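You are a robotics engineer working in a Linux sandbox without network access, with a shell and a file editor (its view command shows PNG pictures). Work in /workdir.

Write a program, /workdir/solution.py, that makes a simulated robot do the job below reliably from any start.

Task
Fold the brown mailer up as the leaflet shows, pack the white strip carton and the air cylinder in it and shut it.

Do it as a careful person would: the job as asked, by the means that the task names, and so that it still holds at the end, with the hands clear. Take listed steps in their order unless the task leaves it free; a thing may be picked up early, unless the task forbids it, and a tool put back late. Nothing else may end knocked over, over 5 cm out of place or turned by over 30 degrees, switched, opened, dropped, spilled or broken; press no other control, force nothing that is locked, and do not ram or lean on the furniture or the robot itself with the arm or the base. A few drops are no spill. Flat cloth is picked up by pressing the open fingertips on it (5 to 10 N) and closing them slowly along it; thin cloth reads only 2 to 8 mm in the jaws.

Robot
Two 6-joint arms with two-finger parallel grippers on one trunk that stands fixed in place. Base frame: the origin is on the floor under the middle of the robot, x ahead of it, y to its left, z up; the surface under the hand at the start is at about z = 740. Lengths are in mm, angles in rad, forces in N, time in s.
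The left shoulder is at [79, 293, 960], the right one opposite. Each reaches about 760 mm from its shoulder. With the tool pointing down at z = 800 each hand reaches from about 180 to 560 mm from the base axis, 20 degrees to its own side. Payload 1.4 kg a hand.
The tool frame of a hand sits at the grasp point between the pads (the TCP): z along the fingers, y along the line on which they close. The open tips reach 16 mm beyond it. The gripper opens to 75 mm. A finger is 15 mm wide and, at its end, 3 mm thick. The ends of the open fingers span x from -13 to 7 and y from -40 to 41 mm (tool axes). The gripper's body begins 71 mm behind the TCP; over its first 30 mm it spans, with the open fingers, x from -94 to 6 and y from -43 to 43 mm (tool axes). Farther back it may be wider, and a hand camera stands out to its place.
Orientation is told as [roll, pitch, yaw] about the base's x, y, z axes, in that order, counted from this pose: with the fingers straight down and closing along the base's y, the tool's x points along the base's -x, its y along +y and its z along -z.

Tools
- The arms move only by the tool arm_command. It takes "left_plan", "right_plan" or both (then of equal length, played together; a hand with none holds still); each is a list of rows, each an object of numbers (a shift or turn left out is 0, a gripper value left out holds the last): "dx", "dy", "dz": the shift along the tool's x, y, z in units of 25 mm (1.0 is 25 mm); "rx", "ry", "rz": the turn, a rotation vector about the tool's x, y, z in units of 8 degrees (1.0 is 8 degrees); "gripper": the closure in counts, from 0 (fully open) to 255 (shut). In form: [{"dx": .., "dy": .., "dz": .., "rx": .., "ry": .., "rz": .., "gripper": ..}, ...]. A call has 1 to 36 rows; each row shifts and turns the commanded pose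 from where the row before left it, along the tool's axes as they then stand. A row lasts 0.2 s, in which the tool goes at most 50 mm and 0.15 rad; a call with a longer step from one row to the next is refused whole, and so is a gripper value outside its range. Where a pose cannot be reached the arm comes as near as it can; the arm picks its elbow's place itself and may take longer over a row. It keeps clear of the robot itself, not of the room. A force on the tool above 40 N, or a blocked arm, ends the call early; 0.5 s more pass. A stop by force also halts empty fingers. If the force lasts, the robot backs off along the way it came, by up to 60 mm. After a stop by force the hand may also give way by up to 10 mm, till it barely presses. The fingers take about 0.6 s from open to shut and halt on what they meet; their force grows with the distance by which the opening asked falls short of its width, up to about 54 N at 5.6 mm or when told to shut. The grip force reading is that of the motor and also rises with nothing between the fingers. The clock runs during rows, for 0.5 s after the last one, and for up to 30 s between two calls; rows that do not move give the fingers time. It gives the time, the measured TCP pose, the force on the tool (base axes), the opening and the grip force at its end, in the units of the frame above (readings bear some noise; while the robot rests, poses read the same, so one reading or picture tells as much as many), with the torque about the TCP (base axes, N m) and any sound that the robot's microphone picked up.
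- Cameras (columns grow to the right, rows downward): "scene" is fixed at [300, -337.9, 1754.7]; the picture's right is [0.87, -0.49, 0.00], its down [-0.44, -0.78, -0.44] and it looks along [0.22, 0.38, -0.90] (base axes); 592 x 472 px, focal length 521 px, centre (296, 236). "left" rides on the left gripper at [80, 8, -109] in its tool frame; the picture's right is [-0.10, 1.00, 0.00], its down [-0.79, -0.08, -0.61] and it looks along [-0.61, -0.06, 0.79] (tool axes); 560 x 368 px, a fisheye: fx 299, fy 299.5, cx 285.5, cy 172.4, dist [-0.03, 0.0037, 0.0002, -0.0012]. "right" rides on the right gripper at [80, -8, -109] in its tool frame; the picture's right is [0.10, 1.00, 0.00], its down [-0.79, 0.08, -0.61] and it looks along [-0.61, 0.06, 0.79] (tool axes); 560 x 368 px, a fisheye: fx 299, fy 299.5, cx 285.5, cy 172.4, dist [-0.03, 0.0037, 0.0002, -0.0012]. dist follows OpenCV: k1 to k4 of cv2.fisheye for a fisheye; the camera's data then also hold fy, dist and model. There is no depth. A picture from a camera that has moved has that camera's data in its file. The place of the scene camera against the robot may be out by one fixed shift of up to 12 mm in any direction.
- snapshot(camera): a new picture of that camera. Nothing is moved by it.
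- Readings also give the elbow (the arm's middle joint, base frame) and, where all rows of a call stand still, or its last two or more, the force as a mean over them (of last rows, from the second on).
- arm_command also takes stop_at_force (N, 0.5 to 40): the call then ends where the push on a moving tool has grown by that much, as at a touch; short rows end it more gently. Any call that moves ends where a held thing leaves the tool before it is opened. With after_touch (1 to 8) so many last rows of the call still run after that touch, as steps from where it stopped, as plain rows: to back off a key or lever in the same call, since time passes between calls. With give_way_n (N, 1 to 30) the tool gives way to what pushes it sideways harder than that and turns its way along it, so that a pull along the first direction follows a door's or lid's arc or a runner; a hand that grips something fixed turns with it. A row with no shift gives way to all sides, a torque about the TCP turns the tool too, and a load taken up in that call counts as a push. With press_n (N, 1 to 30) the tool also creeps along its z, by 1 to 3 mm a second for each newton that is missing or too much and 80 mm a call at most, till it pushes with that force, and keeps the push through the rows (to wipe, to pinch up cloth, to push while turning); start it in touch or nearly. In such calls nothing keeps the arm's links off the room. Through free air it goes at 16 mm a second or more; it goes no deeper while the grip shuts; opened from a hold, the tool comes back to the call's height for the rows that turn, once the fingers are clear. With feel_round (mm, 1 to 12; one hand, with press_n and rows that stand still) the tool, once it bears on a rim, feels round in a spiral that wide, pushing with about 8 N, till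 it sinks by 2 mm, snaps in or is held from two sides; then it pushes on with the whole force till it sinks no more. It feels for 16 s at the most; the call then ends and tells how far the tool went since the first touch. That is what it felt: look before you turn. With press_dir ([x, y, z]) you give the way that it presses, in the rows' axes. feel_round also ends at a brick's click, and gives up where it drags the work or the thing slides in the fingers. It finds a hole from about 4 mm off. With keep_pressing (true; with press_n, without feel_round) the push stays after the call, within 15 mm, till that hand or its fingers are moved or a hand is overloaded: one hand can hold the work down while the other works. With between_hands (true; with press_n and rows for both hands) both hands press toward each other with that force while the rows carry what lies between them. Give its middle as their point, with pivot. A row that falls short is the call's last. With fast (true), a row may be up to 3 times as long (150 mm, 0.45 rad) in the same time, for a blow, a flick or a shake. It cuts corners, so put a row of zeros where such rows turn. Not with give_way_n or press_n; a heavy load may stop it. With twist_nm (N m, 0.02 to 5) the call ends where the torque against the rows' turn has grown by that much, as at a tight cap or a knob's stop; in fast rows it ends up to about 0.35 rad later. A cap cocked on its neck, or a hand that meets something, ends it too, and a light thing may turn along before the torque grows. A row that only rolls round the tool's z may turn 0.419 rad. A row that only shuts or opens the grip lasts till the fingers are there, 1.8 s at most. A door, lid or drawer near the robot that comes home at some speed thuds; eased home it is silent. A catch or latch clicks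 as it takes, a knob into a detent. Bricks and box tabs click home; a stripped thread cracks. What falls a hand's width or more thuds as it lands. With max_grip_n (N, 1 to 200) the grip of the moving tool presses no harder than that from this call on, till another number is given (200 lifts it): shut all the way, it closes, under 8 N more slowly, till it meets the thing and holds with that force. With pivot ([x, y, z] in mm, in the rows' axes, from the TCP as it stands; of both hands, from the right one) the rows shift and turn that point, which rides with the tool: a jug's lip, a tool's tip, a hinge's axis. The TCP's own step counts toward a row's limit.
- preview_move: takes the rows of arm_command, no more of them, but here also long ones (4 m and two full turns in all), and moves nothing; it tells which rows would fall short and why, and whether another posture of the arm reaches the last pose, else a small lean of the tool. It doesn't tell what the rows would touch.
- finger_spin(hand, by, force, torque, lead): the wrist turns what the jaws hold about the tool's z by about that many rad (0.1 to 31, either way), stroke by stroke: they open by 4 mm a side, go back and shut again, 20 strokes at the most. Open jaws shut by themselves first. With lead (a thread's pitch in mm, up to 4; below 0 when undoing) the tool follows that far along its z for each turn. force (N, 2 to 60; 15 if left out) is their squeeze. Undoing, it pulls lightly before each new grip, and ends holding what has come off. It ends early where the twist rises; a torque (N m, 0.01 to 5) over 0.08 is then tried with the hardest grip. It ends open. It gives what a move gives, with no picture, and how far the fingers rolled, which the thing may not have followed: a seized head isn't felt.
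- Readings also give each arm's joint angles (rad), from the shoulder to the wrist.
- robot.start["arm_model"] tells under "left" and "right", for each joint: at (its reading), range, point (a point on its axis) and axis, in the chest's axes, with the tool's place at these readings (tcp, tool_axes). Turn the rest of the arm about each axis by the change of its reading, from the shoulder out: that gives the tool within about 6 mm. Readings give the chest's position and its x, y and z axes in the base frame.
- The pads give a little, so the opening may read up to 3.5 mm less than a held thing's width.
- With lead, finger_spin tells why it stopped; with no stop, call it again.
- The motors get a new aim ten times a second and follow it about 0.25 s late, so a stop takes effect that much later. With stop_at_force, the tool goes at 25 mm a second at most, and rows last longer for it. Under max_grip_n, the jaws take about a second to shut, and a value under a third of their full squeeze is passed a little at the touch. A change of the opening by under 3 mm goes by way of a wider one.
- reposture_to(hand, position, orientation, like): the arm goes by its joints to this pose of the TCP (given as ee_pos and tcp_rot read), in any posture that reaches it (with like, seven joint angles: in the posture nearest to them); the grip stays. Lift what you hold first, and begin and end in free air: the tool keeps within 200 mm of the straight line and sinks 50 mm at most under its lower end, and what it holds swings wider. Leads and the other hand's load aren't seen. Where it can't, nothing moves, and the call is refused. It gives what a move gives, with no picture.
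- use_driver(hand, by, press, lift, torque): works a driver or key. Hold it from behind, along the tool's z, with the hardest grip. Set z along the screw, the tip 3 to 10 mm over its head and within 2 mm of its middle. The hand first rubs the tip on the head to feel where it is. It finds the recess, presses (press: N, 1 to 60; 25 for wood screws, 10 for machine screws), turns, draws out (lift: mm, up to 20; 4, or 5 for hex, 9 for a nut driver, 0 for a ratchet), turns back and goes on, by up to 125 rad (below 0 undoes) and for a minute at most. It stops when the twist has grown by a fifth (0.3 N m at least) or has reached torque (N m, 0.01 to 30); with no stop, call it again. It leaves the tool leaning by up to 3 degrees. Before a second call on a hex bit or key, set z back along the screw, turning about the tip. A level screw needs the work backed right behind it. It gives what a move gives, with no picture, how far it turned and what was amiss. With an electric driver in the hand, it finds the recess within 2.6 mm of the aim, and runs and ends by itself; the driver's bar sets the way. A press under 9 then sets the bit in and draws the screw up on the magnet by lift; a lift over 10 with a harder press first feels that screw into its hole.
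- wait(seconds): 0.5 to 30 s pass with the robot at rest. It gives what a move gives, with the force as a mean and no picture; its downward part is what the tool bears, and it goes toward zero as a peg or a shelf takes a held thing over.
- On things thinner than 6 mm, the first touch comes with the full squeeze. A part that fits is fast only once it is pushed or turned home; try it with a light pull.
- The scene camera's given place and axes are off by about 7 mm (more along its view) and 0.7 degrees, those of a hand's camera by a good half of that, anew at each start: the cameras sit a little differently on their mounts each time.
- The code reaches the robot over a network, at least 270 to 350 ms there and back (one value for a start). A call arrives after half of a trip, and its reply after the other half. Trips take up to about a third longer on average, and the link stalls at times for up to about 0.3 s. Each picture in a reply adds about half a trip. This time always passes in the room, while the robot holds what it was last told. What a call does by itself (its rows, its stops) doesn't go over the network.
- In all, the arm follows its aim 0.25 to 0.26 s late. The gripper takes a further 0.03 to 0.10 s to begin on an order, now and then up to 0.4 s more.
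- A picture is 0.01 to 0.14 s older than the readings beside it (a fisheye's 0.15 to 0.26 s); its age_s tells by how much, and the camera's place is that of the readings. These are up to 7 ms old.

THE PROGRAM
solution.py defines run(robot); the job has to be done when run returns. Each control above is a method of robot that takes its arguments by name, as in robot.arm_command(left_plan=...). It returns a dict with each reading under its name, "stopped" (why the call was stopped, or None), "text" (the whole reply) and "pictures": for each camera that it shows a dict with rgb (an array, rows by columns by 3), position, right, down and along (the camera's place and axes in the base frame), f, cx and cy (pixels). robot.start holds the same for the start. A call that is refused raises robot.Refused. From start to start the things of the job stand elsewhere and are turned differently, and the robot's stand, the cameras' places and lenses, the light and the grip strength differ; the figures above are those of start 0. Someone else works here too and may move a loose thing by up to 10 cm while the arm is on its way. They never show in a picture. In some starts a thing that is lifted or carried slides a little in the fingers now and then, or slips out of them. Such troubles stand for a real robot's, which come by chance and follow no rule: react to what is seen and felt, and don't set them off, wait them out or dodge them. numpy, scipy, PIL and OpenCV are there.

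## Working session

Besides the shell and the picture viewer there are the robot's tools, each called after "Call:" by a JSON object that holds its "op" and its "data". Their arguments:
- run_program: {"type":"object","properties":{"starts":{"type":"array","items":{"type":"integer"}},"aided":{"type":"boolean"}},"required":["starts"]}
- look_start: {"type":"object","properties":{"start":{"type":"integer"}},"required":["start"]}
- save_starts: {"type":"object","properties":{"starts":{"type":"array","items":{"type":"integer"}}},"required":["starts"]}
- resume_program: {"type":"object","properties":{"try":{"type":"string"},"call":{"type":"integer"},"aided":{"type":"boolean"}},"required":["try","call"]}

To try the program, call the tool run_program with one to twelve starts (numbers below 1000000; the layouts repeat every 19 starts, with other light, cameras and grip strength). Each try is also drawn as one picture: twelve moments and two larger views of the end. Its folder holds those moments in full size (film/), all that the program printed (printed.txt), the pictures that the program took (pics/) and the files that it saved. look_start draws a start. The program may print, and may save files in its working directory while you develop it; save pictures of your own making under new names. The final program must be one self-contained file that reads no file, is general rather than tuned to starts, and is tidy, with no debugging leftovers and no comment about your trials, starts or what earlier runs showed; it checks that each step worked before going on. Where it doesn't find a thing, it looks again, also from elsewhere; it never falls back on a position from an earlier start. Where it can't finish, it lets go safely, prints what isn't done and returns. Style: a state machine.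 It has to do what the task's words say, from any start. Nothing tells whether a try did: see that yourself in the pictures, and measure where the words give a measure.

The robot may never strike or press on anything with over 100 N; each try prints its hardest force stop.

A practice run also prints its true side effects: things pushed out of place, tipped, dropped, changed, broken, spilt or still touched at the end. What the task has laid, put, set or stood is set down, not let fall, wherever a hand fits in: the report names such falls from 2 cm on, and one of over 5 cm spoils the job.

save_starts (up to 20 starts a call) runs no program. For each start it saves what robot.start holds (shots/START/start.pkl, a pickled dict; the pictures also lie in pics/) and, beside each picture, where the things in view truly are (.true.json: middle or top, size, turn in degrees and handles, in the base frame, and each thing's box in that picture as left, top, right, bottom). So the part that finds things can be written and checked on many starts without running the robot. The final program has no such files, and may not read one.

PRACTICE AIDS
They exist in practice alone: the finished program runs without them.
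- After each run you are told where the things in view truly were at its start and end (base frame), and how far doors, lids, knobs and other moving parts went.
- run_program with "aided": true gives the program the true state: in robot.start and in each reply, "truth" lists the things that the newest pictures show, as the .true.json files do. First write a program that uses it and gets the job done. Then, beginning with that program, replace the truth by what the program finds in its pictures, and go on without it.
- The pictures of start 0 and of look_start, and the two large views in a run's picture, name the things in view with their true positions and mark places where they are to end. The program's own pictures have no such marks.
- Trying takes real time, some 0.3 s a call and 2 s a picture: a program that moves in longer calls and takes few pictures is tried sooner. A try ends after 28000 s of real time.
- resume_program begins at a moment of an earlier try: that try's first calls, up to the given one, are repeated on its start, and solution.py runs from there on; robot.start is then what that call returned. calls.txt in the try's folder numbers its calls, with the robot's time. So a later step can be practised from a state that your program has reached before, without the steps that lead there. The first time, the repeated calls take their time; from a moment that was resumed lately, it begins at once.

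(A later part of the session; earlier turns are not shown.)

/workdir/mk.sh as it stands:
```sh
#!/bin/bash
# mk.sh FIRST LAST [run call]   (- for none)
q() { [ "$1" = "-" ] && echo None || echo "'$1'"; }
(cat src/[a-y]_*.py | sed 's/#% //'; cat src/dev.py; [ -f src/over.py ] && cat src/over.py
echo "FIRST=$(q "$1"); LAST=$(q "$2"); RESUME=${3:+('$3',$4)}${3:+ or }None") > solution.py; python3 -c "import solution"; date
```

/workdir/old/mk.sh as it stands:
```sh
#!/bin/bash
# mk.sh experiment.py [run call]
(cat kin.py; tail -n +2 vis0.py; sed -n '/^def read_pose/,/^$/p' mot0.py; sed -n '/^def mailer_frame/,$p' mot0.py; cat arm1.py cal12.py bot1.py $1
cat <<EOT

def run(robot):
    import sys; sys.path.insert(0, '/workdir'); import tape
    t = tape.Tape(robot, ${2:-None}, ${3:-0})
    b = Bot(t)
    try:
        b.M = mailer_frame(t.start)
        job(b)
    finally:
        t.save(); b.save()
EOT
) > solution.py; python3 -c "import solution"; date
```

```bash
cd /workdir && cat ed1.py
```

```text
from edit import F
f=F('src/a_geo.py')
f.rep("import collections\n","import collections\nimport contextlib\n")
f.rep('''class Slip(Trouble):''','''class Blocked(Trouble):
    """The robot took an arm for blocked and let up."""


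class Slip(Trouble):''')
f.save()
f=F('src/b_arm.py')
f.rep("return miss[0] < 1 and miss[1] < .01 and spare > .12 and","return miss[0] < 1 and miss[1] < .01 and spare > .12 and q[2] > .55 and")
f.rep("raise Trouble(f'a move was cut short ({why})')","raise (Blocked if 'blocked' in why else Trouble)(f'a move was cut short ({why})')")
f.rep('''            try:
                return self.go({hand: [way.but(push=(0, 0, 0)), way.but(push=share * way.push)]}, step=5, retries=0)
            except Trouble as trouble:
                if 'blocked' not in str(trouble):
                    raise
''','''            with contextlib.suppress(Blocked):
                return self.go({hand: [way.but(push=(0, 0, 0)), way.but(push=share * way.push)]}, step=5, retries=0)
''')
f.rep('''        roll = model.solve(way, EASY_JOINTS)[0][5] - self.q[hand][5]
        half = here.toward(way, .5)
        options = [half, half.but(R=half.R @ rz(180))]
        self.go({hand: [min(options, key=lambda w: abs(model.solve(w, self.q[hand])[0][5] - self.q[hand][5] - roll / 2)), way]}, **how)
''','''        q = (model.solve(way, EASY_JOINTS)[0] + self.q[hand]) / 2
        half = here.toward(way, .5)
        half = min([half, half.but(R=half.R @ rz(180))], key=lambda w: gap(w.T, model.chain.fk(q))[1])
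        self.go({hand: [half, way]}, **how)
''')
f.save()
f=F('src/e_job.py')
f.rep("self.box, self.angles, self.items, self.doubts = np.eye(4), {}, {}, {}","self.box, self.angles, self.items, self.outcomes = np.eye(4), {}, {}, [{}]")
f.rep("                        self.see(shift=20, turn=8)\n                state","                        self.outcomes.reverse()\n                        self.see(shift=20, turn=8)\n                state")
s=f.s; a=s.index("    def fit(self"); b=s.index("    def overview(self)")
f.s=s[:a]+'''    def expect(self, *outcomes):
        """Notes the angles at which a step may leave the creases, the hoped-for ones first. They may also stay as they are."""
        self.outcomes = [*outcomes, {}]

    def fit(self, view, angles, loose, shift, turn):
        """Fits the mailer to a view. Its angles are known, but for the loose ones, which may be off by so many degrees."""
        names = list(PANELS)[1:] + ['tilt']
        sigma = np.array([loose.get(n, 1.5 * (n in PANELS)) for n in names])
        mean = np.array([angles.get(n, 0) for n in names])
        flat = lambda u: self.box @ pose((shift * u[0], shift * u[1], 0), rz(turn * u[2]))
        state = lambda u: (flat(u) @ about((59, 0, 0), (0, 1, 0), mean[-1] + sigma[-1] * u[-1]), dict(zip(names, mean + sigma * u[3:])))
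        u, covariance, share = settle([view], state, 3 + len(names))
        box, found = state(u)
        #% self.arms.robot.compare(flat(u), {n: found[n] for n in loose}, share, (view.card * view.cover(box, found)).sum())
        return Fit((view.card * view.cover(box, found)).sum(), share, flat(u), {**angles, **{n: found[n] for n in loose}})

    def judge(self, view, shift, turn, scale):
        """The best fit among the outcomes. Later ones, and angles in between, have to explain the view clearly better."""
        loose = {n: scale * max(6, abs(angle - self.angles.get(n, 0)) / 3) for outcome in self.outcomes for n, angle in outcome.items()}
        if scale > 1:
            loose = {**dict.fromkeys(self.angles, 4 * scale), **loose}
        better = lambda a, b: b if b.overlap > a.overlap + CLEARLY else a
        fit = lambda angles, loose: self.fit(view, {**self.angles, **angles}, loose, scale * shift, scale * turn)
        best = functools.reduce(better, [fit(outcome, {}) for outcome in self.outcomes])
        return better(best, fit(best.angles, loose)) if loose else best

    def see(self, shift=10, turn=3):
        """Looks at the mailer. In doubt, looks again with the arms away and allows for more."""
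        for look, scales in ((lambda: self.eyes.look('scene'), [1]), (self.overview, [1, 2, 4])):
            view = look()
            for scale in scales if look == self.overview or view.shown(self.box, {**self.angles, **self.outcomes[0]}) > .45 else []:
                fit = self.judge(view, shift, turn, scale)
                if fit.share > FIT:
                    self.angles, self.outcomes = fit.angles, [{}]
                    return self.moved_to(fit.box)
        raise Trouble('the mailer does not look as it should')

    def moved_to(self, box):
        """Notes the mailer's new pose. What lies in it has gone along."""
        self.items.update({name: box @ inv(self.box) @ place for name, place in self.items.items() if self.inside(name)})
        self.box = box

'''+s[b:]
f.rep("FRONT, BACK, SIDE =","Fit = collections.namedtuple('Fit', 'overlap share box angles')\nFRONT, BACK, SIDE =")
f.rep("PINCH = 0.3 ","CLEARLY = 70                   # how many more pixels a less likely outcome has to explain\nPINCH = 0.3 ")
f.rep('''"""Opens jaws that hold the card, backs''','''"""Opens jaws that may hold the card, backs''')
f.rep("but(width=self.arms.width(h) + 12 * (1 < self.arms.width(h) < 55))","but(width=OPEN * (self.arms.width(h) > 1))")
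f.rep("if all(self.fits(way) and self.arms.reaches(hand, way) for way in ways):","if all(self.fits(way) and self.arms.reaches(hand, way, 23) for way in ways):")
f.rep("return place if value > MATCH else None","return place if value > MATCH - .07 * (level > 0) else None")
f.rep('''        at = lambda far, z, push: Way(P + far * step + (0, 0, z), self.arms.stance(hand, P + far * step), push=push, width=0)
''','''        stances = [self.arms.stance(hand, P), ry(15) @ aim(90), ry(15) @ aim(-90)]
        R = next((R for R in stances if self.arms.reaches(hand, Way(P, R), 23)), stances[0])
        at = lambda far, z, push: Way(P + far * step + (0, 0, z), R, push=push, width=0)
''')
f.rep("itertools.product(range(-300, 91, 15), range(-90, 91, 15), (0, 25, -25, 50, -50, 90))","itertools.product(range(-300, 136, 15), range(-135, 136, 15), (0, 25, -25, 50, -50, 90))")
f.rep("Way((0, 0, 7), aim(0, tilt)).moved(spot)) for tilt in (0, 15, 30))","Way((0, 0, 7), aim(0, tilt)).moved(spot), 23) for tilt in (0, 15, 30, 42))")
f.rep("stops = [blend(self.box, on_table(*SIDEWAYS), s) for s in np.linspace(0, 1, 25)]","stops = course(self.box, on_table(*SIDEWAYS), 1, 25)")
f.rep("stops = [blend(self.box, goal, s) for s in np.linspace(0, share, 7)]","stops = course(self.box, goal, share, 7)")
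f.rep('''class Floor:''','''def course(start, goal, share, count):
    """Poses of the flat blank along a share of its way to the goal, which bends round the robot's column."""
    stops = [blend(start, goal, s) for s in np.linspace(0, share, count)]
    short = [max(0, COLUMN - np.hypot(*apply(T, OUTLINE_POINT)[:, :2].T).min()) for T in stops]
    return [pose((min(x, 12 * k), 0, 0)) @ T for k, (x, T) in enumerate(zip(short, stops))]


class Floor:''')
f.rep("WORK_AREA =","COLUMN = 102                   # how far the blank keeps from the robot's axis\nWORK_AREA =")
f.rep("        self.doubt('back', 'lid', 'tilt', by=15)\n","        self.expect({'back': 26, 'lid': 7, 'tilt': 0}, {'back': 26, 'lid': 7, 'tilt': 25})\n")
f.rep("        self.angles.update(back=30, lid=5)\n        self.check_pinch('left')\n","        self.check_pinch('left')\n        self.angles.update(back=26, lid=7, tilt=0)\n")
f.rep("            return 'crease_back'\n        self.move({'right': [Way((-15, 30, 20)","            return 'crease_back'\n        self.expect({'front': 14}, {'front': 14, 'tilt': 25}, {'tilt': 25})\n        self.move({'right': [Way((-15, 30, 20)")
f.rep("self.see({'front': 13}, shift=15, turn=4)","self.expect({'front': 14, 'back': 25})\n        self.see(shift=15, turn=4)")
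f.rep("self.doubt('back')\n","self.expect({'back': 81, 'tilt': 0})\n")
f.rep("Way((x, 295, 150), lean(50), width=0), Way((x, 290, 60), lean(70)), Way((x, 220, 30), lean(70))","Way((25, 295, 150), lean(50), width=0), Way((25, 290, 60), lean(70)), Way((12, 220, 30), lean(70))")
f.rep("self.see({'back': 82})","self.see()")
f.rep("self.doubt('front')\n","self.expect({'front': 82})\n")
f.rep("self.see({'front': 81}, {'front': start})","self.see()")
f.rep("        self.box = goal\n        self.arms.go({'right': [grip(goal, 40)]}","        self.moved_to(goal)\n        self.arms.go({'right': [grip(goal, 40)]}")
f.rep("            return 'ears right'\n        if yaw_of","            return 'ears right'\n        self.angles['back'] = min(self.angles['back'], 77)\n        if yaw_of")
f.rep('''    def review(self, *guesses):''','''    def review(self):''')
f.rep("        self.see(*guesses)\n","        self.see()\n")
f.rep("        self.ready(14)\n        self.hold('right')\n","        self.ready(14)\n        self.expect({'back': 81, 'front': 82})\n        self.hold('right')\n")
f.rep("self.review({'back': 81, 'front': 81})\n        return 'crease_side left' if self.angles['back'] > 75 else 'square'","self.review()\n        return 'square'")
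f.rep("self.doubt(front, back)\n","self.expect({front: 87, back: 82, 'back': 65, 'front': 72})\n")
f.rep("self.review({front: 86, back: 82, 'back': 67, 'front': 72})","self.review()")
f.rep("self.doubt(names[0], names[2], by=20)\n","self.expect(dict(zip(names, (20, 0, 61))), dict(zip(names, (20, 0, 5))))\n")
f.rep("self.review(dict(zip(names, (21, 1, 60))))","self.review()")
f.rep("self.doubt(names[0])\n","self.expect({**dict(zip(names, (90, 79, 100))), **dict.fromkeys((f'{hand} front ear', f'{hand} back ear'), 90), 'back': 84, 'front': 84},\n                    dict(zip(names, (52, 37, 73))))\n")
f.rep("self.review({**dict.fromkeys(names, 90), 'back': 85, 'front': 85}, dict(zip(names, (52, 37, 73))))","self.review()")
s=f.s; a=s.index("        for force, width in ((6, 9.5)"); b=s.index("        #% self.arms.robot.snapshot(camera='scene')\n        self.move({hand: [palm(66, width)")
f.s=s[:a]+'''        for force, width in zip([7, 14, 20] + [26.5] * 14, [9.5] * 4 + [8.8, 10.2, 9.2] * 4):
            with contextlib.suppress(Blocked):
                self.move({hand: [palm(66, width, force)]}, rest=3, retries=8)
            #@ **{hand + ' top': 90, hand + ' inner': 90}
            if self.arms.clicks > clicks:
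                break
        else:
            self.move({hand: [palm(70, width)]}, step=8, retries=8)
            raise Trouble('the tabs did not click')
'''+s[b:].replace("        #% self.arms.robot.snapshot(camera='scene')\n        self.move({hand: [palm(66, width)","        self.move({hand: [palm(66, width)",1)
f.rep("The carton, which comes first, is then pushed to the back wall.","The jaws then spread between the front wall and the carton, which comes first.")
f.rep("finger = lambda x, y, z, push=0, width=0: Way((x, y, z), lean(0, -90, 0, 8), push=(push, 0, 0), width=width)","finger = lambda x, y, z, width=0: Way((x, y, z), lean(0, -90, 0, 8), width=width)")
f.rep('''            self.move({hand: [finger(7, 0, 12, .5)]}, step=8, rest=1)
            self.move({hand: [finger(-8, 0, 14), finger(-10, 0, 95)]}, step=25)
''','''            self.move({hand: [finger(-25, 0, 12, 14), finger(-20, 0, 12, 29), finger(-15, 0, 12, 44)]}, step=3, rest=2)
            self.move({hand: [finger(-16, 0, 13, 26), finger(-16, 0, 20), finger(-12, 0, 95)]}, step=25)
''')
f.rep("self.doubt(f'{hand} wing')\n","self.expect({f'{hand} wing': 83, 'back': 86, 'front': 83})\n")
f.rep("self.review({f'{hand} wing': 80}, {f'{hand} wing': 30})","self.review()")
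f.rep("return 'wing right' if hand == 'left' else 'flap'","return 'wing right' if hand == 'left' else 'tuck'")
f.rep("'wing right', 'flap', 'tuck']","'wing right', 'tuck']")
s=f.s; a=s.index("    def flap(self)")
f.s=s[:a]+'''    def flap_grip(self, lid, flap, push=0, out=0, width=0):
        """The left hand's jaws on the left end of the tuck flap, or `out` from it, pushing along the lid."""
        way = Way((277, 73 + out, CARD / 2), ry(90) @ lean(75, 90), width=width).moved(self.lid_pose(lid, flap))
        return way.but(push=-push * self.lid_pose(lid)[:3, 0])

    def wedge_grip(self, lid, width, along=0, down=0, tilt=None):
        """The right hand's far jaw on the lid, and its near jaw ahead of the flap's crease."""
        T = self.lid_pose(lid)
        R = ry(WEDGE_TILT - lid if tilt is None else -tilt) @ lean(40, -90)
        return Way(apply(T, (237 - WEDGE, 0, 0)), R, (6, width / 2, 16), -along * T[:3, 0] - (0, 0, down), width)

    def bend_flap(self, lid):
        """Takes the tuck flap by its end and bends it past square, while the lid comes to that angle."""
        start, flap = self.lid, self.angles.get('flap', 0)
        self.move({'left': [BY_FLAP, self.flap_grip(start, flap, 0, 50, 50), self.flap_grip(start, flap, 0, 0, 50)]}, step=25, rest=1)
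        self.move({'left': [self.flap_grip(start, flap)]}, rest=1)
        self.check_pinch('left')
        #@ flap=104, lid=lid - self.angles['back']
        self.move({'left': [self.flap_grip(start, flap, 4)] + [self.flap_grip(lid, a, 4.5) for a in (16, 35, 55, 75, 92, 110) if a > flap + 10]},
                  step=7, turn=.08, retries=6)
        self.check_pinch('left')

    def take_wedge(self, lid):
        """Takes lid and flap like a wedge with the right hand, and the left hand away. Gives the opening that keeps the flap bent."""
        wedge = self.wedge_grip(lid + 2, 36)
        wedge = Way(apply(wedge.T, (6, 0, 16)), wedge.R, (6, 0, 16), width=70)
        self.move({'right': [wedge.but(P=(-20, 170, 240), R=lean(35, -45, 10)), wedge.shifted(z=50), wedge]}, step=25, rest=1)
        self.move({'right': [wedge.but(width=0)]}, rest=16, max_grip_n=5)
        width = self.arms.width('right')
        #% self.arms.robot.snapshot(camera='scene')
        if not 24 < width < 56:
            raise Trouble('lid and flap are not between the jaws')
        self.move({'right': [wedge.but(width=width - 1)]}, rest=3, max_grip_n=200, retries=6)
        self.move({'left': [self.flap_grip(lid, 108, width=8)]}, rest=2, retries=6)
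        self.move({'left': [self.flap_grip(lid, 108, 0, 50, 8), BY_FLAP]}, step=20, retries=6)
        #% self.arms.robot.snapshot(camera='scene')
        #@ flap=112
        self.move({'right': [wedge.but(width=width - 4.5)]}, rest=2, retries=6)
        return width - 4.5

    def tuck(self):
        """Carries the wedge of lid and flap down till the flap is behind the front wall, frees the flap and presses the lid home."""
        if self.lid > 168:
            return 'done'
        self.ready()
        turn = lambda lid: lid - self.angles['back']
        start = min(self.lid + 8, 112)
        self.expect({'lid': turn(181), 'flap': 84, 'left wing': 89, 'right wing': 89}, {'lid': turn(160), 'flap': 22}, {'lid': turn(start + 10), 'flap': 58})
        self.bend_flap(start)
        width = self.take_wedge(start)
        #% self.arms.robot.snapshot(camera='scene')
        #@ lid=turn(147)
        self.move({'right': [self.wedge_grip(lid, width, along, 1) for lid, along in ((start + 8, 3), (125, 3), (136, 2.2), (147, 1.6))]}, step=6, retries=6)
        #% self.arms.robot.snapshot(camera='scene')
        #@ lid=turn(160)
        self.move({'right': [self.wedge_grip(155, width, 1.3, 1.5)]}, step=6, rest=1, retries=6)
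        more = np.clip(self.arms.lag('right')[2], -15, 5)
        self.move({'right': [self.wedge_grip(160, width, 1.2, 1.5).shifted(z=more)]}, step=5, rest=1, retries=6)
        #% self.arms.robot.snapshot(camera='scene')
        #@ flap=92, lid=turn(164)
        self.move({'right': [self.wedge_grip(lid, width + wider, 0, 2.5, tilt).shifted(z=more) for lid, wider, tilt in ((162, 8, 35), (164, 18, 20))]}, step=5, retries=6)
        #% self.arms.robot.snapshot(camera='scene')
        #@ flap=84, lid=turn(181)
        self.move({'right': [self.wedge_grip(lid, 64, 0, down, tilt) for lid, down, tilt in ((169, 3, 6), (176, 5, 0), (182, 9, 0))]}, step=5, retries=6)
        #% self.arms.robot.snapshot(camera='scene')
        self.arms.wait(10)
        self.move({'right': [self.wedge_grip(181, 64, tilt=0).shifted(z=z) for z in (0, 30)]}, step=4)
        self.arms.wait(5)
        self.review()
        #% self.arms.robot.snapshot(camera='right'), self.arms.robot.snapshot(camera='left')
        return 'tuck'
'''
f.rep("WEDGE = (35, 28)               # how far from the flap's crease the jaws bear on the flap and on the lid","WEDGE, WEDGE_TILT = 28, 115    # how far from the flap's crease a jaw bears on the lid, and the lid's angle at which that hand is upright")
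f.rep("SWINGS =","BY_FLAP = Way((15, 200, 225), lean(40, 80, 15), width=50)\nSWINGS =")
f.save()
f=F('src/a_geo.py'); f.rep("import contextlib\n","import contextlib\nimport functools\n"); f.save()
f=F('src/dev.py')
s=f.s; a=s.index("    def compare(s"); b=s.index("    def compare_item")
f.s=s[:a]+'''    def compare(s, box, angles, share, overlap):
        M, A, _ = true_state(s.truth()); o = ['   see %.2f %d' % (share, overlap), state_text(box, {})]
        if M is not None and s.G is not None:
            D = inv(s.G @ M) @ box; o.append('err(%.1f,%.1f,%.1f)' % (*D[:2, 3], yaw_of(D)))
        print(*o, *['%s=%.0f/%s' % (ABBR.get(n, n), a, '%.0f' % A[n] if n in A else '?') for n, a in angles.items()])
'''+s[b:]
f.rep("TMAX = 1500","TMAX = 1600")
f.save()
```

```bash
cd /workdir && sed -i 's/f\.rep(/f.sub(/g' ed1.py && python3 ed1.py; grep -n "doubt" src/*.py; ./mk.sh - -
```

```text
src/e_job.py:161:        """Looks at the mailer. In doubt, looks again with the arms away and allows for more."""
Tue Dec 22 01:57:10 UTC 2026
```

```bash
cd /workdir && cat src/a_geo.py src/b_arm.py
```

```text
import collections
import contextlib
import functools
import itertools
import math
import re

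import cv2
import numpy as np
from scipy import ndimage
from scipy.optimize import least_squares

HANDS = ('left', 'right')
OTHER = {'left': 'right', 'right': 'left'}
SIGN = {'left': 1, 'right': -1}
TABLE = 740.0


class Trouble(Exception):
    """A step did not work."""


class Blocked(Trouble):
    """The robot took an arm for blocked and let up."""


class Slip(Trouble):
    """A carried thing left the jaws."""


# ---------------------------------------------------------------- geometry

DOWN = np.diag([-1.0, 1.0, -1.0])


def sind(deg):
    return math.sin(math.radians(deg))


def cosd(deg):
    return math.cos(math.radians(deg))


def wrap(deg, period=360):
    return (deg + period / 2) % period - period / 2


def unit(v):
    v = np.asarray(v, float)
    return v / np.linalg.norm(v)


def rot(v):
    return cv2.Rodrigues(np.asarray(v, float).reshape(3, 1))[0]


def rotvec(R):
    w = np.array([R[2, 1] - R[1, 2], R[0, 2] - R[2, 0], R[1, 0] - R[0, 1]]) / 2
    s, c = np.linalg.norm(w), (np.trace(R) - 1) / 2
    if s < 1e-6:
        return w if c > 0 else cv2.Rodrigues(np.ascontiguousarray(R))[0].ravel()
    return w * math.atan2(s, c) / s


def rx(deg):
    return rot([math.radians(deg), 0, 0])


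def ry(deg):
    return rot([0, math.radians(deg), 0])


def rz(deg):
    return rot([0, 0, math.radians(deg)])


def pose(p=(0, 0, 0), R=None):
    T = np.eye(4)
    T[:3, 3] = p
    if R is not None:
        T[:3, :3] = R
    return T


def on_table(x, y, yaw):
    return pose((x, y, TABLE), rz(yaw))


def yaw_of(T):
    return math.degrees(math.atan2(T[1, 0], T[0, 0]))


def inv(T):
    return pose(-T[:3, :3].T @ T[:3, 3], T[:3, :3].T)


def apply(T, P):
    return np.asarray(P, float) @ T[:3, :3].T + T[:3, 3]


def twist(v):
    return pose(v[:3], rot(v[3:6]))


def about(point, axis, deg):
    p = np.asarray(point, float)
    R = rot(math.radians(deg) * unit(axis))
    return pose(p - R @ p, R)


def blend(A, B, s):
    return pose(A[:3, 3] + s * (B[:3, 3] - A[:3, 3]), A[:3, :3] @ rot(s * rotvec(A[:3, :3].T @ B[:3, :3])))


def gap(A, B):
    return np.linalg.norm(A[:3, 3] - B[:3, 3]), np.linalg.norm(rotvec(A[:3, :3].T @ B[:3, :3]))


def aim(heading=0, tilt=0, roll=0):
    """A hand's orientation: turned by heading, the fingers swung forward by tilt and to the left by roll."""
    return rz(heading) @ ry(-tilt) @ rx(roll) @ DOWN


def lean(deg, heading=0, tilt=0, back=0):
    """The same, with the hand then leant back toward -x and out toward +y."""
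    return rx(-deg) @ ry(-back) @ aim(heading, tilt)


def lens(picture, P):
    """Pixels of points given in the camera's own axes."""
    x, y, z = P[..., 0], P[..., 1], P[..., 2]
    if picture.get('model') == 'fisheye':
        r = np.hypot(x, y)
        a, k = np.arctan2(r, z), picture['dist']
        s = a * (1 + a * a * (k[0] + a * a * (k[1] + a * a * (k[2] + a * a * k[3])))) / np.maximum(r, 1e-9)
        return np.stack([picture['cx'] + picture['f'] * x * s, picture['cy'] + picture['fy'] * y * s], -1)
    return np.stack([picture['cx'] + picture['f'] * x / z, picture['cy'] + picture['f'] * y / z], -1)


def cam_pose(picture):
    u, _, vt = np.linalg.svd(np.array([picture['right'], picture['down'], picture['along']]).T)
    return pose(picture['position'], u @ vt)


def read_pose(reading, hand):
    a = reading[hand + '_tcp_rot']
    return pose(reading[hand + '_ee_pos'], rot([0, 0, a[2]]) @ rot([0, a[1], 0]) @ rot([a[0], 0, 0]) @ DOWN)
# ---------------------------------------------------------------- the arms

JOINTS = [0, 1, 3, 4, 5, 6]
TIP = np.array([0, 0, 16.0])
OPEN = 75.0
EASY_JOINTS = np.array([0, .5, 1.5, 1.1, 1.57, 0])
HAND_CORNERS = [(x, y, z) for x, ys, z in ((96, 18, -117), (-94, 44, -56), (6, 44, -82), (-45, 30, -190)) for y in (ys, -ys)]
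HAND_EDGES = np.vstack([np.linspace(a, b, 12) for a, b in (((-8, 0, 16), (-94, 0, -56)), ((6, 0, 16), (6, 0, -82)))])
SHOULDERS = 172                # how far forward the robot's shoulder beam comes, with a margin
GIVE = 1 / np.array([80, 80, 80, 10, 10, 10.0]) + [.001, .001, .001, .009, .009, .009]    # rad per N m
LINK_WEIGHTS = np.array([1.47, .98, .47, .4, .7])[:, None] * [0, 0, -9.81e-3]
# An arm's errors: joint offsets, the camera's mount, the arm's mount and the sag of each joint.
ERROR_MEAN = np.r_[np.zeros(18), np.radians([0, .07, .05, .4, 0, 0])]
ERROR_SIGMA = np.r_[.02, .02, .02, .08, .04, .08, 3, 3, 7, .006, .006, .006, 20, 20, 10, .012, .012, .003,
                    np.radians([.01, .04, .06, .15, .15, .1])]


class Chain:
    """Kinematics of one arm, in the base frame."""

    def __init__(self, model, chest):
        self.q0 = np.array(model['at'])[JOINTS]
        self.lo, self.hi = np.array(model['range'])[JOINTS].T
        self.points = np.array(model['point'])[JOINTS] + chest
        self.axes = np.array([unit(model['axis'][j]) for j in JOINTS])
        u, _, vt = np.linalg.svd(np.array(model['tool_axes']).T)
        self.tool = pose(np.array(model['tcp']) + chest, u @ vt)

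    def frames(self, q):
        R, t = np.eye(3), np.zeros(3)
        points, axes = [], []
        for p, a, d in zip(self.points, self.axes, q - self.q0):
            points.append(R @ p + t)
            axes.append(R @ a)
            S = rot(a * d)
            t = t + R @ (p - S @ p)
            R = R @ S
        return pose(t, R) @ self.tool, np.array(points), np.array(axes)

    def fk(self, q):
        return self.frames(q)[0]

    def ik(self, T, at, q, lo, hi):
        """Joint angles for a pose, and what is left over (mm, rad). At a joint's end the point `at` counts most."""
        q, goal = np.clip(q, lo, hi), apply(T, at)
        for _ in range(40):
            F, points, axes = self.frames(q)
            P = apply(F, at)
            e = np.r_[goal - P, 40 * rotvec(T[:3, :3] @ F[:3, :3].T)]
            J = np.vstack([np.cross(axes, P - points).T, 40 * axes.T])
            for _ in range(3):
                d = np.linalg.solve(J.T @ J + 10 * np.eye(6), J.T @ e)
                stuck = (q <= lo) & (d < 0) | (q >= hi) & (d > 0)
                if not stuck.any():
                    break
                J[:, stuck] = 0
            if np.abs(d).max() < 5e-5:
                break
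            q = np.clip(q + d * min(1.0, 0.3 / np.abs(d).max()), lo, hi)
        return q, (np.linalg.norm(e[:3]), np.linalg.norm(e[3:]) / 40)


class Model:
    """Where a hand and its camera truly are for given joint readings."""

    def __init__(self, start, hand):
        self.chain = Chain(start['arm_model'][hand], np.array(start['chest position']))
        self.lens = inv(read_pose(start, hand)) @ cam_pose(start['pictures'][hand])
        self.root = pose(self.chain.points[0])
        self.error = ERROR_MEAN.copy()

    def load(self, q):
        F, points, axes = self.chain.frames(q)
        centres = np.vstack([(points[1:5] + points[2:6]) / 2, apply(F, [-35, 0, -85])])
        return np.array([np.cross(centres[max(j - 1, 0):] - points[j], LINK_WEIGHTS[max(j - 1, 0):]).sum(0) @ axes[j]
                         for j in range(6)])

    def mount(self, e):
        return self.root @ twist(e[12:18]) @ inv(self.root)

    def tool(self, q, e=None, load=None):
        e = self.error if e is None else e
        load = self.load(q) if load is None else load
        return self.mount(e) @ self.chain.fk(q + e[:6] + e[18:] * load)

    def camera(self, e=None):
        return self.lens @ twist((self.error if e is None else e)[6:12])

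    def solve(self, way, q):
        """Joint readings that truly bring the hand to the way, and by how much they miss it (mm, rad)."""
        c, e = self.chain, self.error
        shift = e[:6] + e[18:] * self.load(q)
        q, miss = c.ik(inv(self.mount(e)) @ way.T, way.at, q + shift, c.lo + shift + .03, c.hi + shift - .03)
        return q - e[:6] - e[18:] * self.load(q - shift), miss

    def command(self, way, q):
        """The pose to ask for so that the soft arm comes to the way and pushes there as it says."""
        q, miss = self.solve(way, q)
        F, points, axes = self.chain.frames(q)
        torque = np.cross(axes, apply(F, way.at) - points) @ way.push / 1000
        return q, self.chain.fk(q + torque * GIVE), miss


class Way:
    """A hand's pose, told by the place P of its point `at`, with the push of that point and the jaws' width."""

    def __init__(self, P, R, at=TIP, push=(0, 0, 0), width=None):
        self.P, self.at, self.push = (np.array(v, float) for v in (P, at, push))
        self.R, self.width = R, width

    @property
    def T(self):
        return pose(self.P - self.R @ self.at, self.R)

    def but(self, **changes):
        return Way(**{**self.__dict__, **changes})

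    def shifted(self, x=0, y=0, z=0):
        return self.but(P=self.P + (x, y, z))

    def by_tip(self):
        """The same pose, told by the fingertips and without its push."""
        return Way(apply(self.T, TIP), self.R, width=self.width)

    def moved(self, X):
        return Way(apply(X, self.P), X[:3, :3] @ self.R, self.at, X[:3, :3] @ self.push, self.width)

    def sided(self, hand):
        """The way itself for the left hand, its mirror image for the right."""
        S = np.diag([1.0, SIGN[hand], 1])
        return Way(S @ self.P, S @ self.R @ S, S @ self.at, S @ self.push, self.width)

    def toward(self, other, s):
        at = self.at + s * (other.at - self.at)
        a, b = apply(self.T, at), apply(other.T, at)
        return Way(a + s * (b - a), self.R @ rot(s * rotvec(self.R.T @ other.R)), at,
                   self.push + s * (other.push - self.push), other.width)


class Arms:
    """Moves the hands through ways given in the base frame."""

    def __init__(self, robot):
        self.robot, self.reading, self.clicks = robot, robot.start, 0
        self.model = {h: Model(robot.start, h) for h in HANDS}
        self.way, self.q, self.asked = {}, {}, {}
        for h in HANDS:
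            self.sync(h)

    def joints(self, hand):
        return np.array(self.reading[hand + '_joint angles'])[JOINTS]

    def tool(self, hand):
        return self.model[hand].tool(self.joints(hand))

    def width(self, hand):
        return self.reading[hand + '_width']

    def lag(self, hand):
        """How far the hand's point is from where it was sent."""
        way = self.way[hand]
        return way.P - apply(self.tool(hand), way.at)

    def sync(self, hand):
        T = self.tool(hand)
        self.way[hand], self.q[hand] = Way(apply(T, TIP), T[:3, :3]), self.joints(hand)
        self.asked[hand] = read_pose(self.reading, hand)

    def span(self, hand, P):
        """The distance of points from the arm's upright first axis."""
        return np.linalg.norm((P - self.model[hand].root[:3, 3])[..., :2], axis=-1)

    def stance(self, hand, P, heading=None):
        """A hand's easy orientation at P: upright when near, leaning toward its shoulder when far."""
        out = P - self.model[hand].root[:3, 3]
        bearing = math.degrees(math.atan2(out[1], out[0]))
        tilt = np.clip((self.span(hand, P) - 410) / 4, 0, 50)
        return rz(bearing) @ ry(-tilt) @ aim(-bearing / 2 if heading is None else heading - bearing)

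    def reaches(self, hand, way, margin=0):
        """Whether the hand gets there with some travel left in each joint, and clear of the robot's shoulders."""
        model = self.model[hand]
        q, miss = model.solve(way, EASY_JOINTS)
        spare = np.minimum(q - model.chain.lo, model.chain.hi - q).min()
        return miss[0] < 1 and miss[1] < .01 and spare > .12 and q[2] > .55 and apply(way.T, HAND_CORNERS)[:, 0].min() > SHOULDERS + margin

    def rows(self, paths, step, turn):
        """For each hand the (way, joints, pose to ask for) of every row; the hands take each leg together."""
        rows = {h: [(self.way[h], self.q[h], self.asked[h])] for h in paths}
        for k in range(max(map(len, paths.values()))):
            legs = {h: (rows[h][-1][0], path[min(k, len(path) - 1)]) for h, path in paths.items()}
            count = 1
            for h, (a, b) in legs.items():
                far, angle = gap(rows[h][-1][2], self.model[h].command(b, rows[h][-1][1])[1])
                count = max(count, np.linalg.norm(apply(a.T, b.at) - b.P) / step, gap(a.T, b.T)[1] / turn,
                            far / 42, angle / .13, np.linalg.norm(a.push - b.push) / 4)
            count = math.ceil(count - 1e-6)
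            for i in range(count):
                ends, parts = {}, 1
                for h, (a, b) in legs.items():
                    way = a.toward(b, (i + 1) / count)
                    q, asked, miss = self.model[h].command(way, rows[h][-1][1])
                    self.missed(h, miss)
                    far, angle = gap(rows[h][-1][2], asked)
                    ends[h], parts = (way, q, rows[h][-1][2], asked), max(parts, int(max(far / 49, angle / .148)) + 1)
                for h, (way, q, before, asked) in ends.items():
                    rows[h] += [(way, q, blend(before, asked, (j + 1) / parts)) for j in range(parts)]
        return {h: r[1:] for h, r in rows.items()}

    def missed(self, hand, miss):
        if miss[0] > 15 or miss[1] > .5:
            raise Trouble(f'a pose is out of the {hand} arm\'s reach')

    def go(self, paths, step=35, turn=0.12, rest=0, retries=3, keep=False, **options):
        """Takes hands through their ways. With keep, a held thing that leaves the jaws ends the move."""
        rows = {h: r + r[-1:] * rest for h, r in self.rows(paths, step, turn).items()}
        while all(rows.values()):
            before = {h: [self.asked[h]] + [row[2] for row in r] for h, r in rows.items()}
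            self.reading = self.robot.arm_command(**{h + '_plan': [self.row(h, *row) for row in r[:36]] for h, r in rows.items()}, **options)
            self.clicks += 'click' in self.reading['text']
            if self.reading['stopped']:
                rest_of = self.recover(rows, retries, keep)
                return self.go(rest_of, step, turn, rest, retries - 1, keep, **options)
            done = 36
            for key, text in self.reading.items():
                if 'out of reach' in key:
                    done = self.fell_short(key.split()[0], text, before)
            rows = {h: r[done:] for h, r in rows.items()}

    def fell_short(self, hand, text, asked):
        """A row that fell short ends its call. A little is let pass; gives the number of rows that ran."""
        done = int(re.search(r'row (\d+)', text)[1])
        short = [float(v) for v in re.search(r'short by ([\d.]+) mm and ([\d.]+)', text).groups()]
        self.asked.update({h: poses[done] for h, poses in asked.items()})
        row = gap(asked[hand][done - 1], asked[hand][done])
        self.asked[hand] = blend(asked[hand][done], asked[hand][done - 1], min(1, max(short[0] / (row[0] + 1), short[1] / (row[1] + .02))))
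        if short[0] > 25 or short[1] > .2:
            for h in asked:
                self.sync(h)
            raise Trouble(f'a pose is out of the {hand} arm\'s reach ({text})')
        return done

    def recover(self, rows, retries, keep):
        """After a stop both hands have let up. One that pinned the work presses again. Gives the ways that are left."""
        why = self.reading['stopped']
        number, let_go = re.search(r'row (\d+)', why), 'left the tool' in why
        pressing = {h: self.way[h] for h in HANDS if h not in rows and self.presses(h)}
        for h in HANDS:
            self.sync(h)
        if let_go and keep:
            raise Slip('a thing slipped out of the jaws')
        if not (retries and (let_go or any(f'({h} hand)' in why for h in pressing))):
            raise (Blocked if 'blocked' in why else Trouble)(f'a move was cut short ({why})')
        for h, way in pressing.items():
            self.press(h, way)
        done = int(number[1]) if number else 36
        return {h: [row[0] for row in r[min(max(done - 2, 0), len(r) - 1):]] for h, r in rows.items()}

    def presses(self, hand):
        return bool(self.way[hand].push[2] < -10)

    def press(self, hand, way):
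        """Sets a hand down on the work and builds up its push, less of it if the robot takes the arm for blocked."""
        for share in (1, .85, .7):
            with contextlib.suppress(Blocked):
                return self.go({hand: [way.but(push=(0, 0, 0)), way.but(push=share * way.push)]}, step=5, retries=0)
        raise Trouble(f'the {hand} hand could not pin the mailer')

    def travel(self, hand, way, **how):
        """Goes straight to a way, turning the hand the way round that its wrist allows."""
        model, here = self.model[hand], self.way[hand].but(push=(0, 0, 0))
        q = (model.solve(way, EASY_JOINTS)[0] + self.q[hand]) / 2
        half = here.toward(way, .5)
        half = min([half, half.but(R=half.R @ rz(180))], key=lambda w: gap(w.T, model.chain.fk(q))[1])
        self.go({hand: [half, way]}, **how)

    def row(self, hand, way, q, asked):
        D = inv(self.asked[hand]) @ asked
        v = np.r_[D[:3, 3] / 25, rotvec(D[:3, :3]) / math.radians(8)]
        row = dict(zip(('dx', 'dy', 'dz', 'rx', 'ry', 'rz'), v.round(5).tolist()))
        if way.width is not None:
            row['gripper'] = round(255 * (1 - way.width / OPEN))
        self.way[hand], self.q[hand], self.asked[hand] = way, q, asked
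        return row

    def anchor(self):
        """Sets the commanded poses anew, as they creep over many relative steps. The hands must be in free air."""
        for h in HANDS:
            R = self.asked[h][:3, :3] @ DOWN
            angles = [math.atan2(R[2, 1], R[2, 2]), -math.asin(R[2, 0]), math.atan2(R[1, 0], R[0, 0])]
            try:
                self.reading = self.robot.reposture_to(hand=h, position=self.asked[h][:3, 3].tolist(), orientation=angles,
                                                       like=self.reading[h + '_joint angles'])
            except self.robot.Refused:
                pass

    def wait(self, seconds):
        self.reading = self.robot.wait(seconds=seconds)
```

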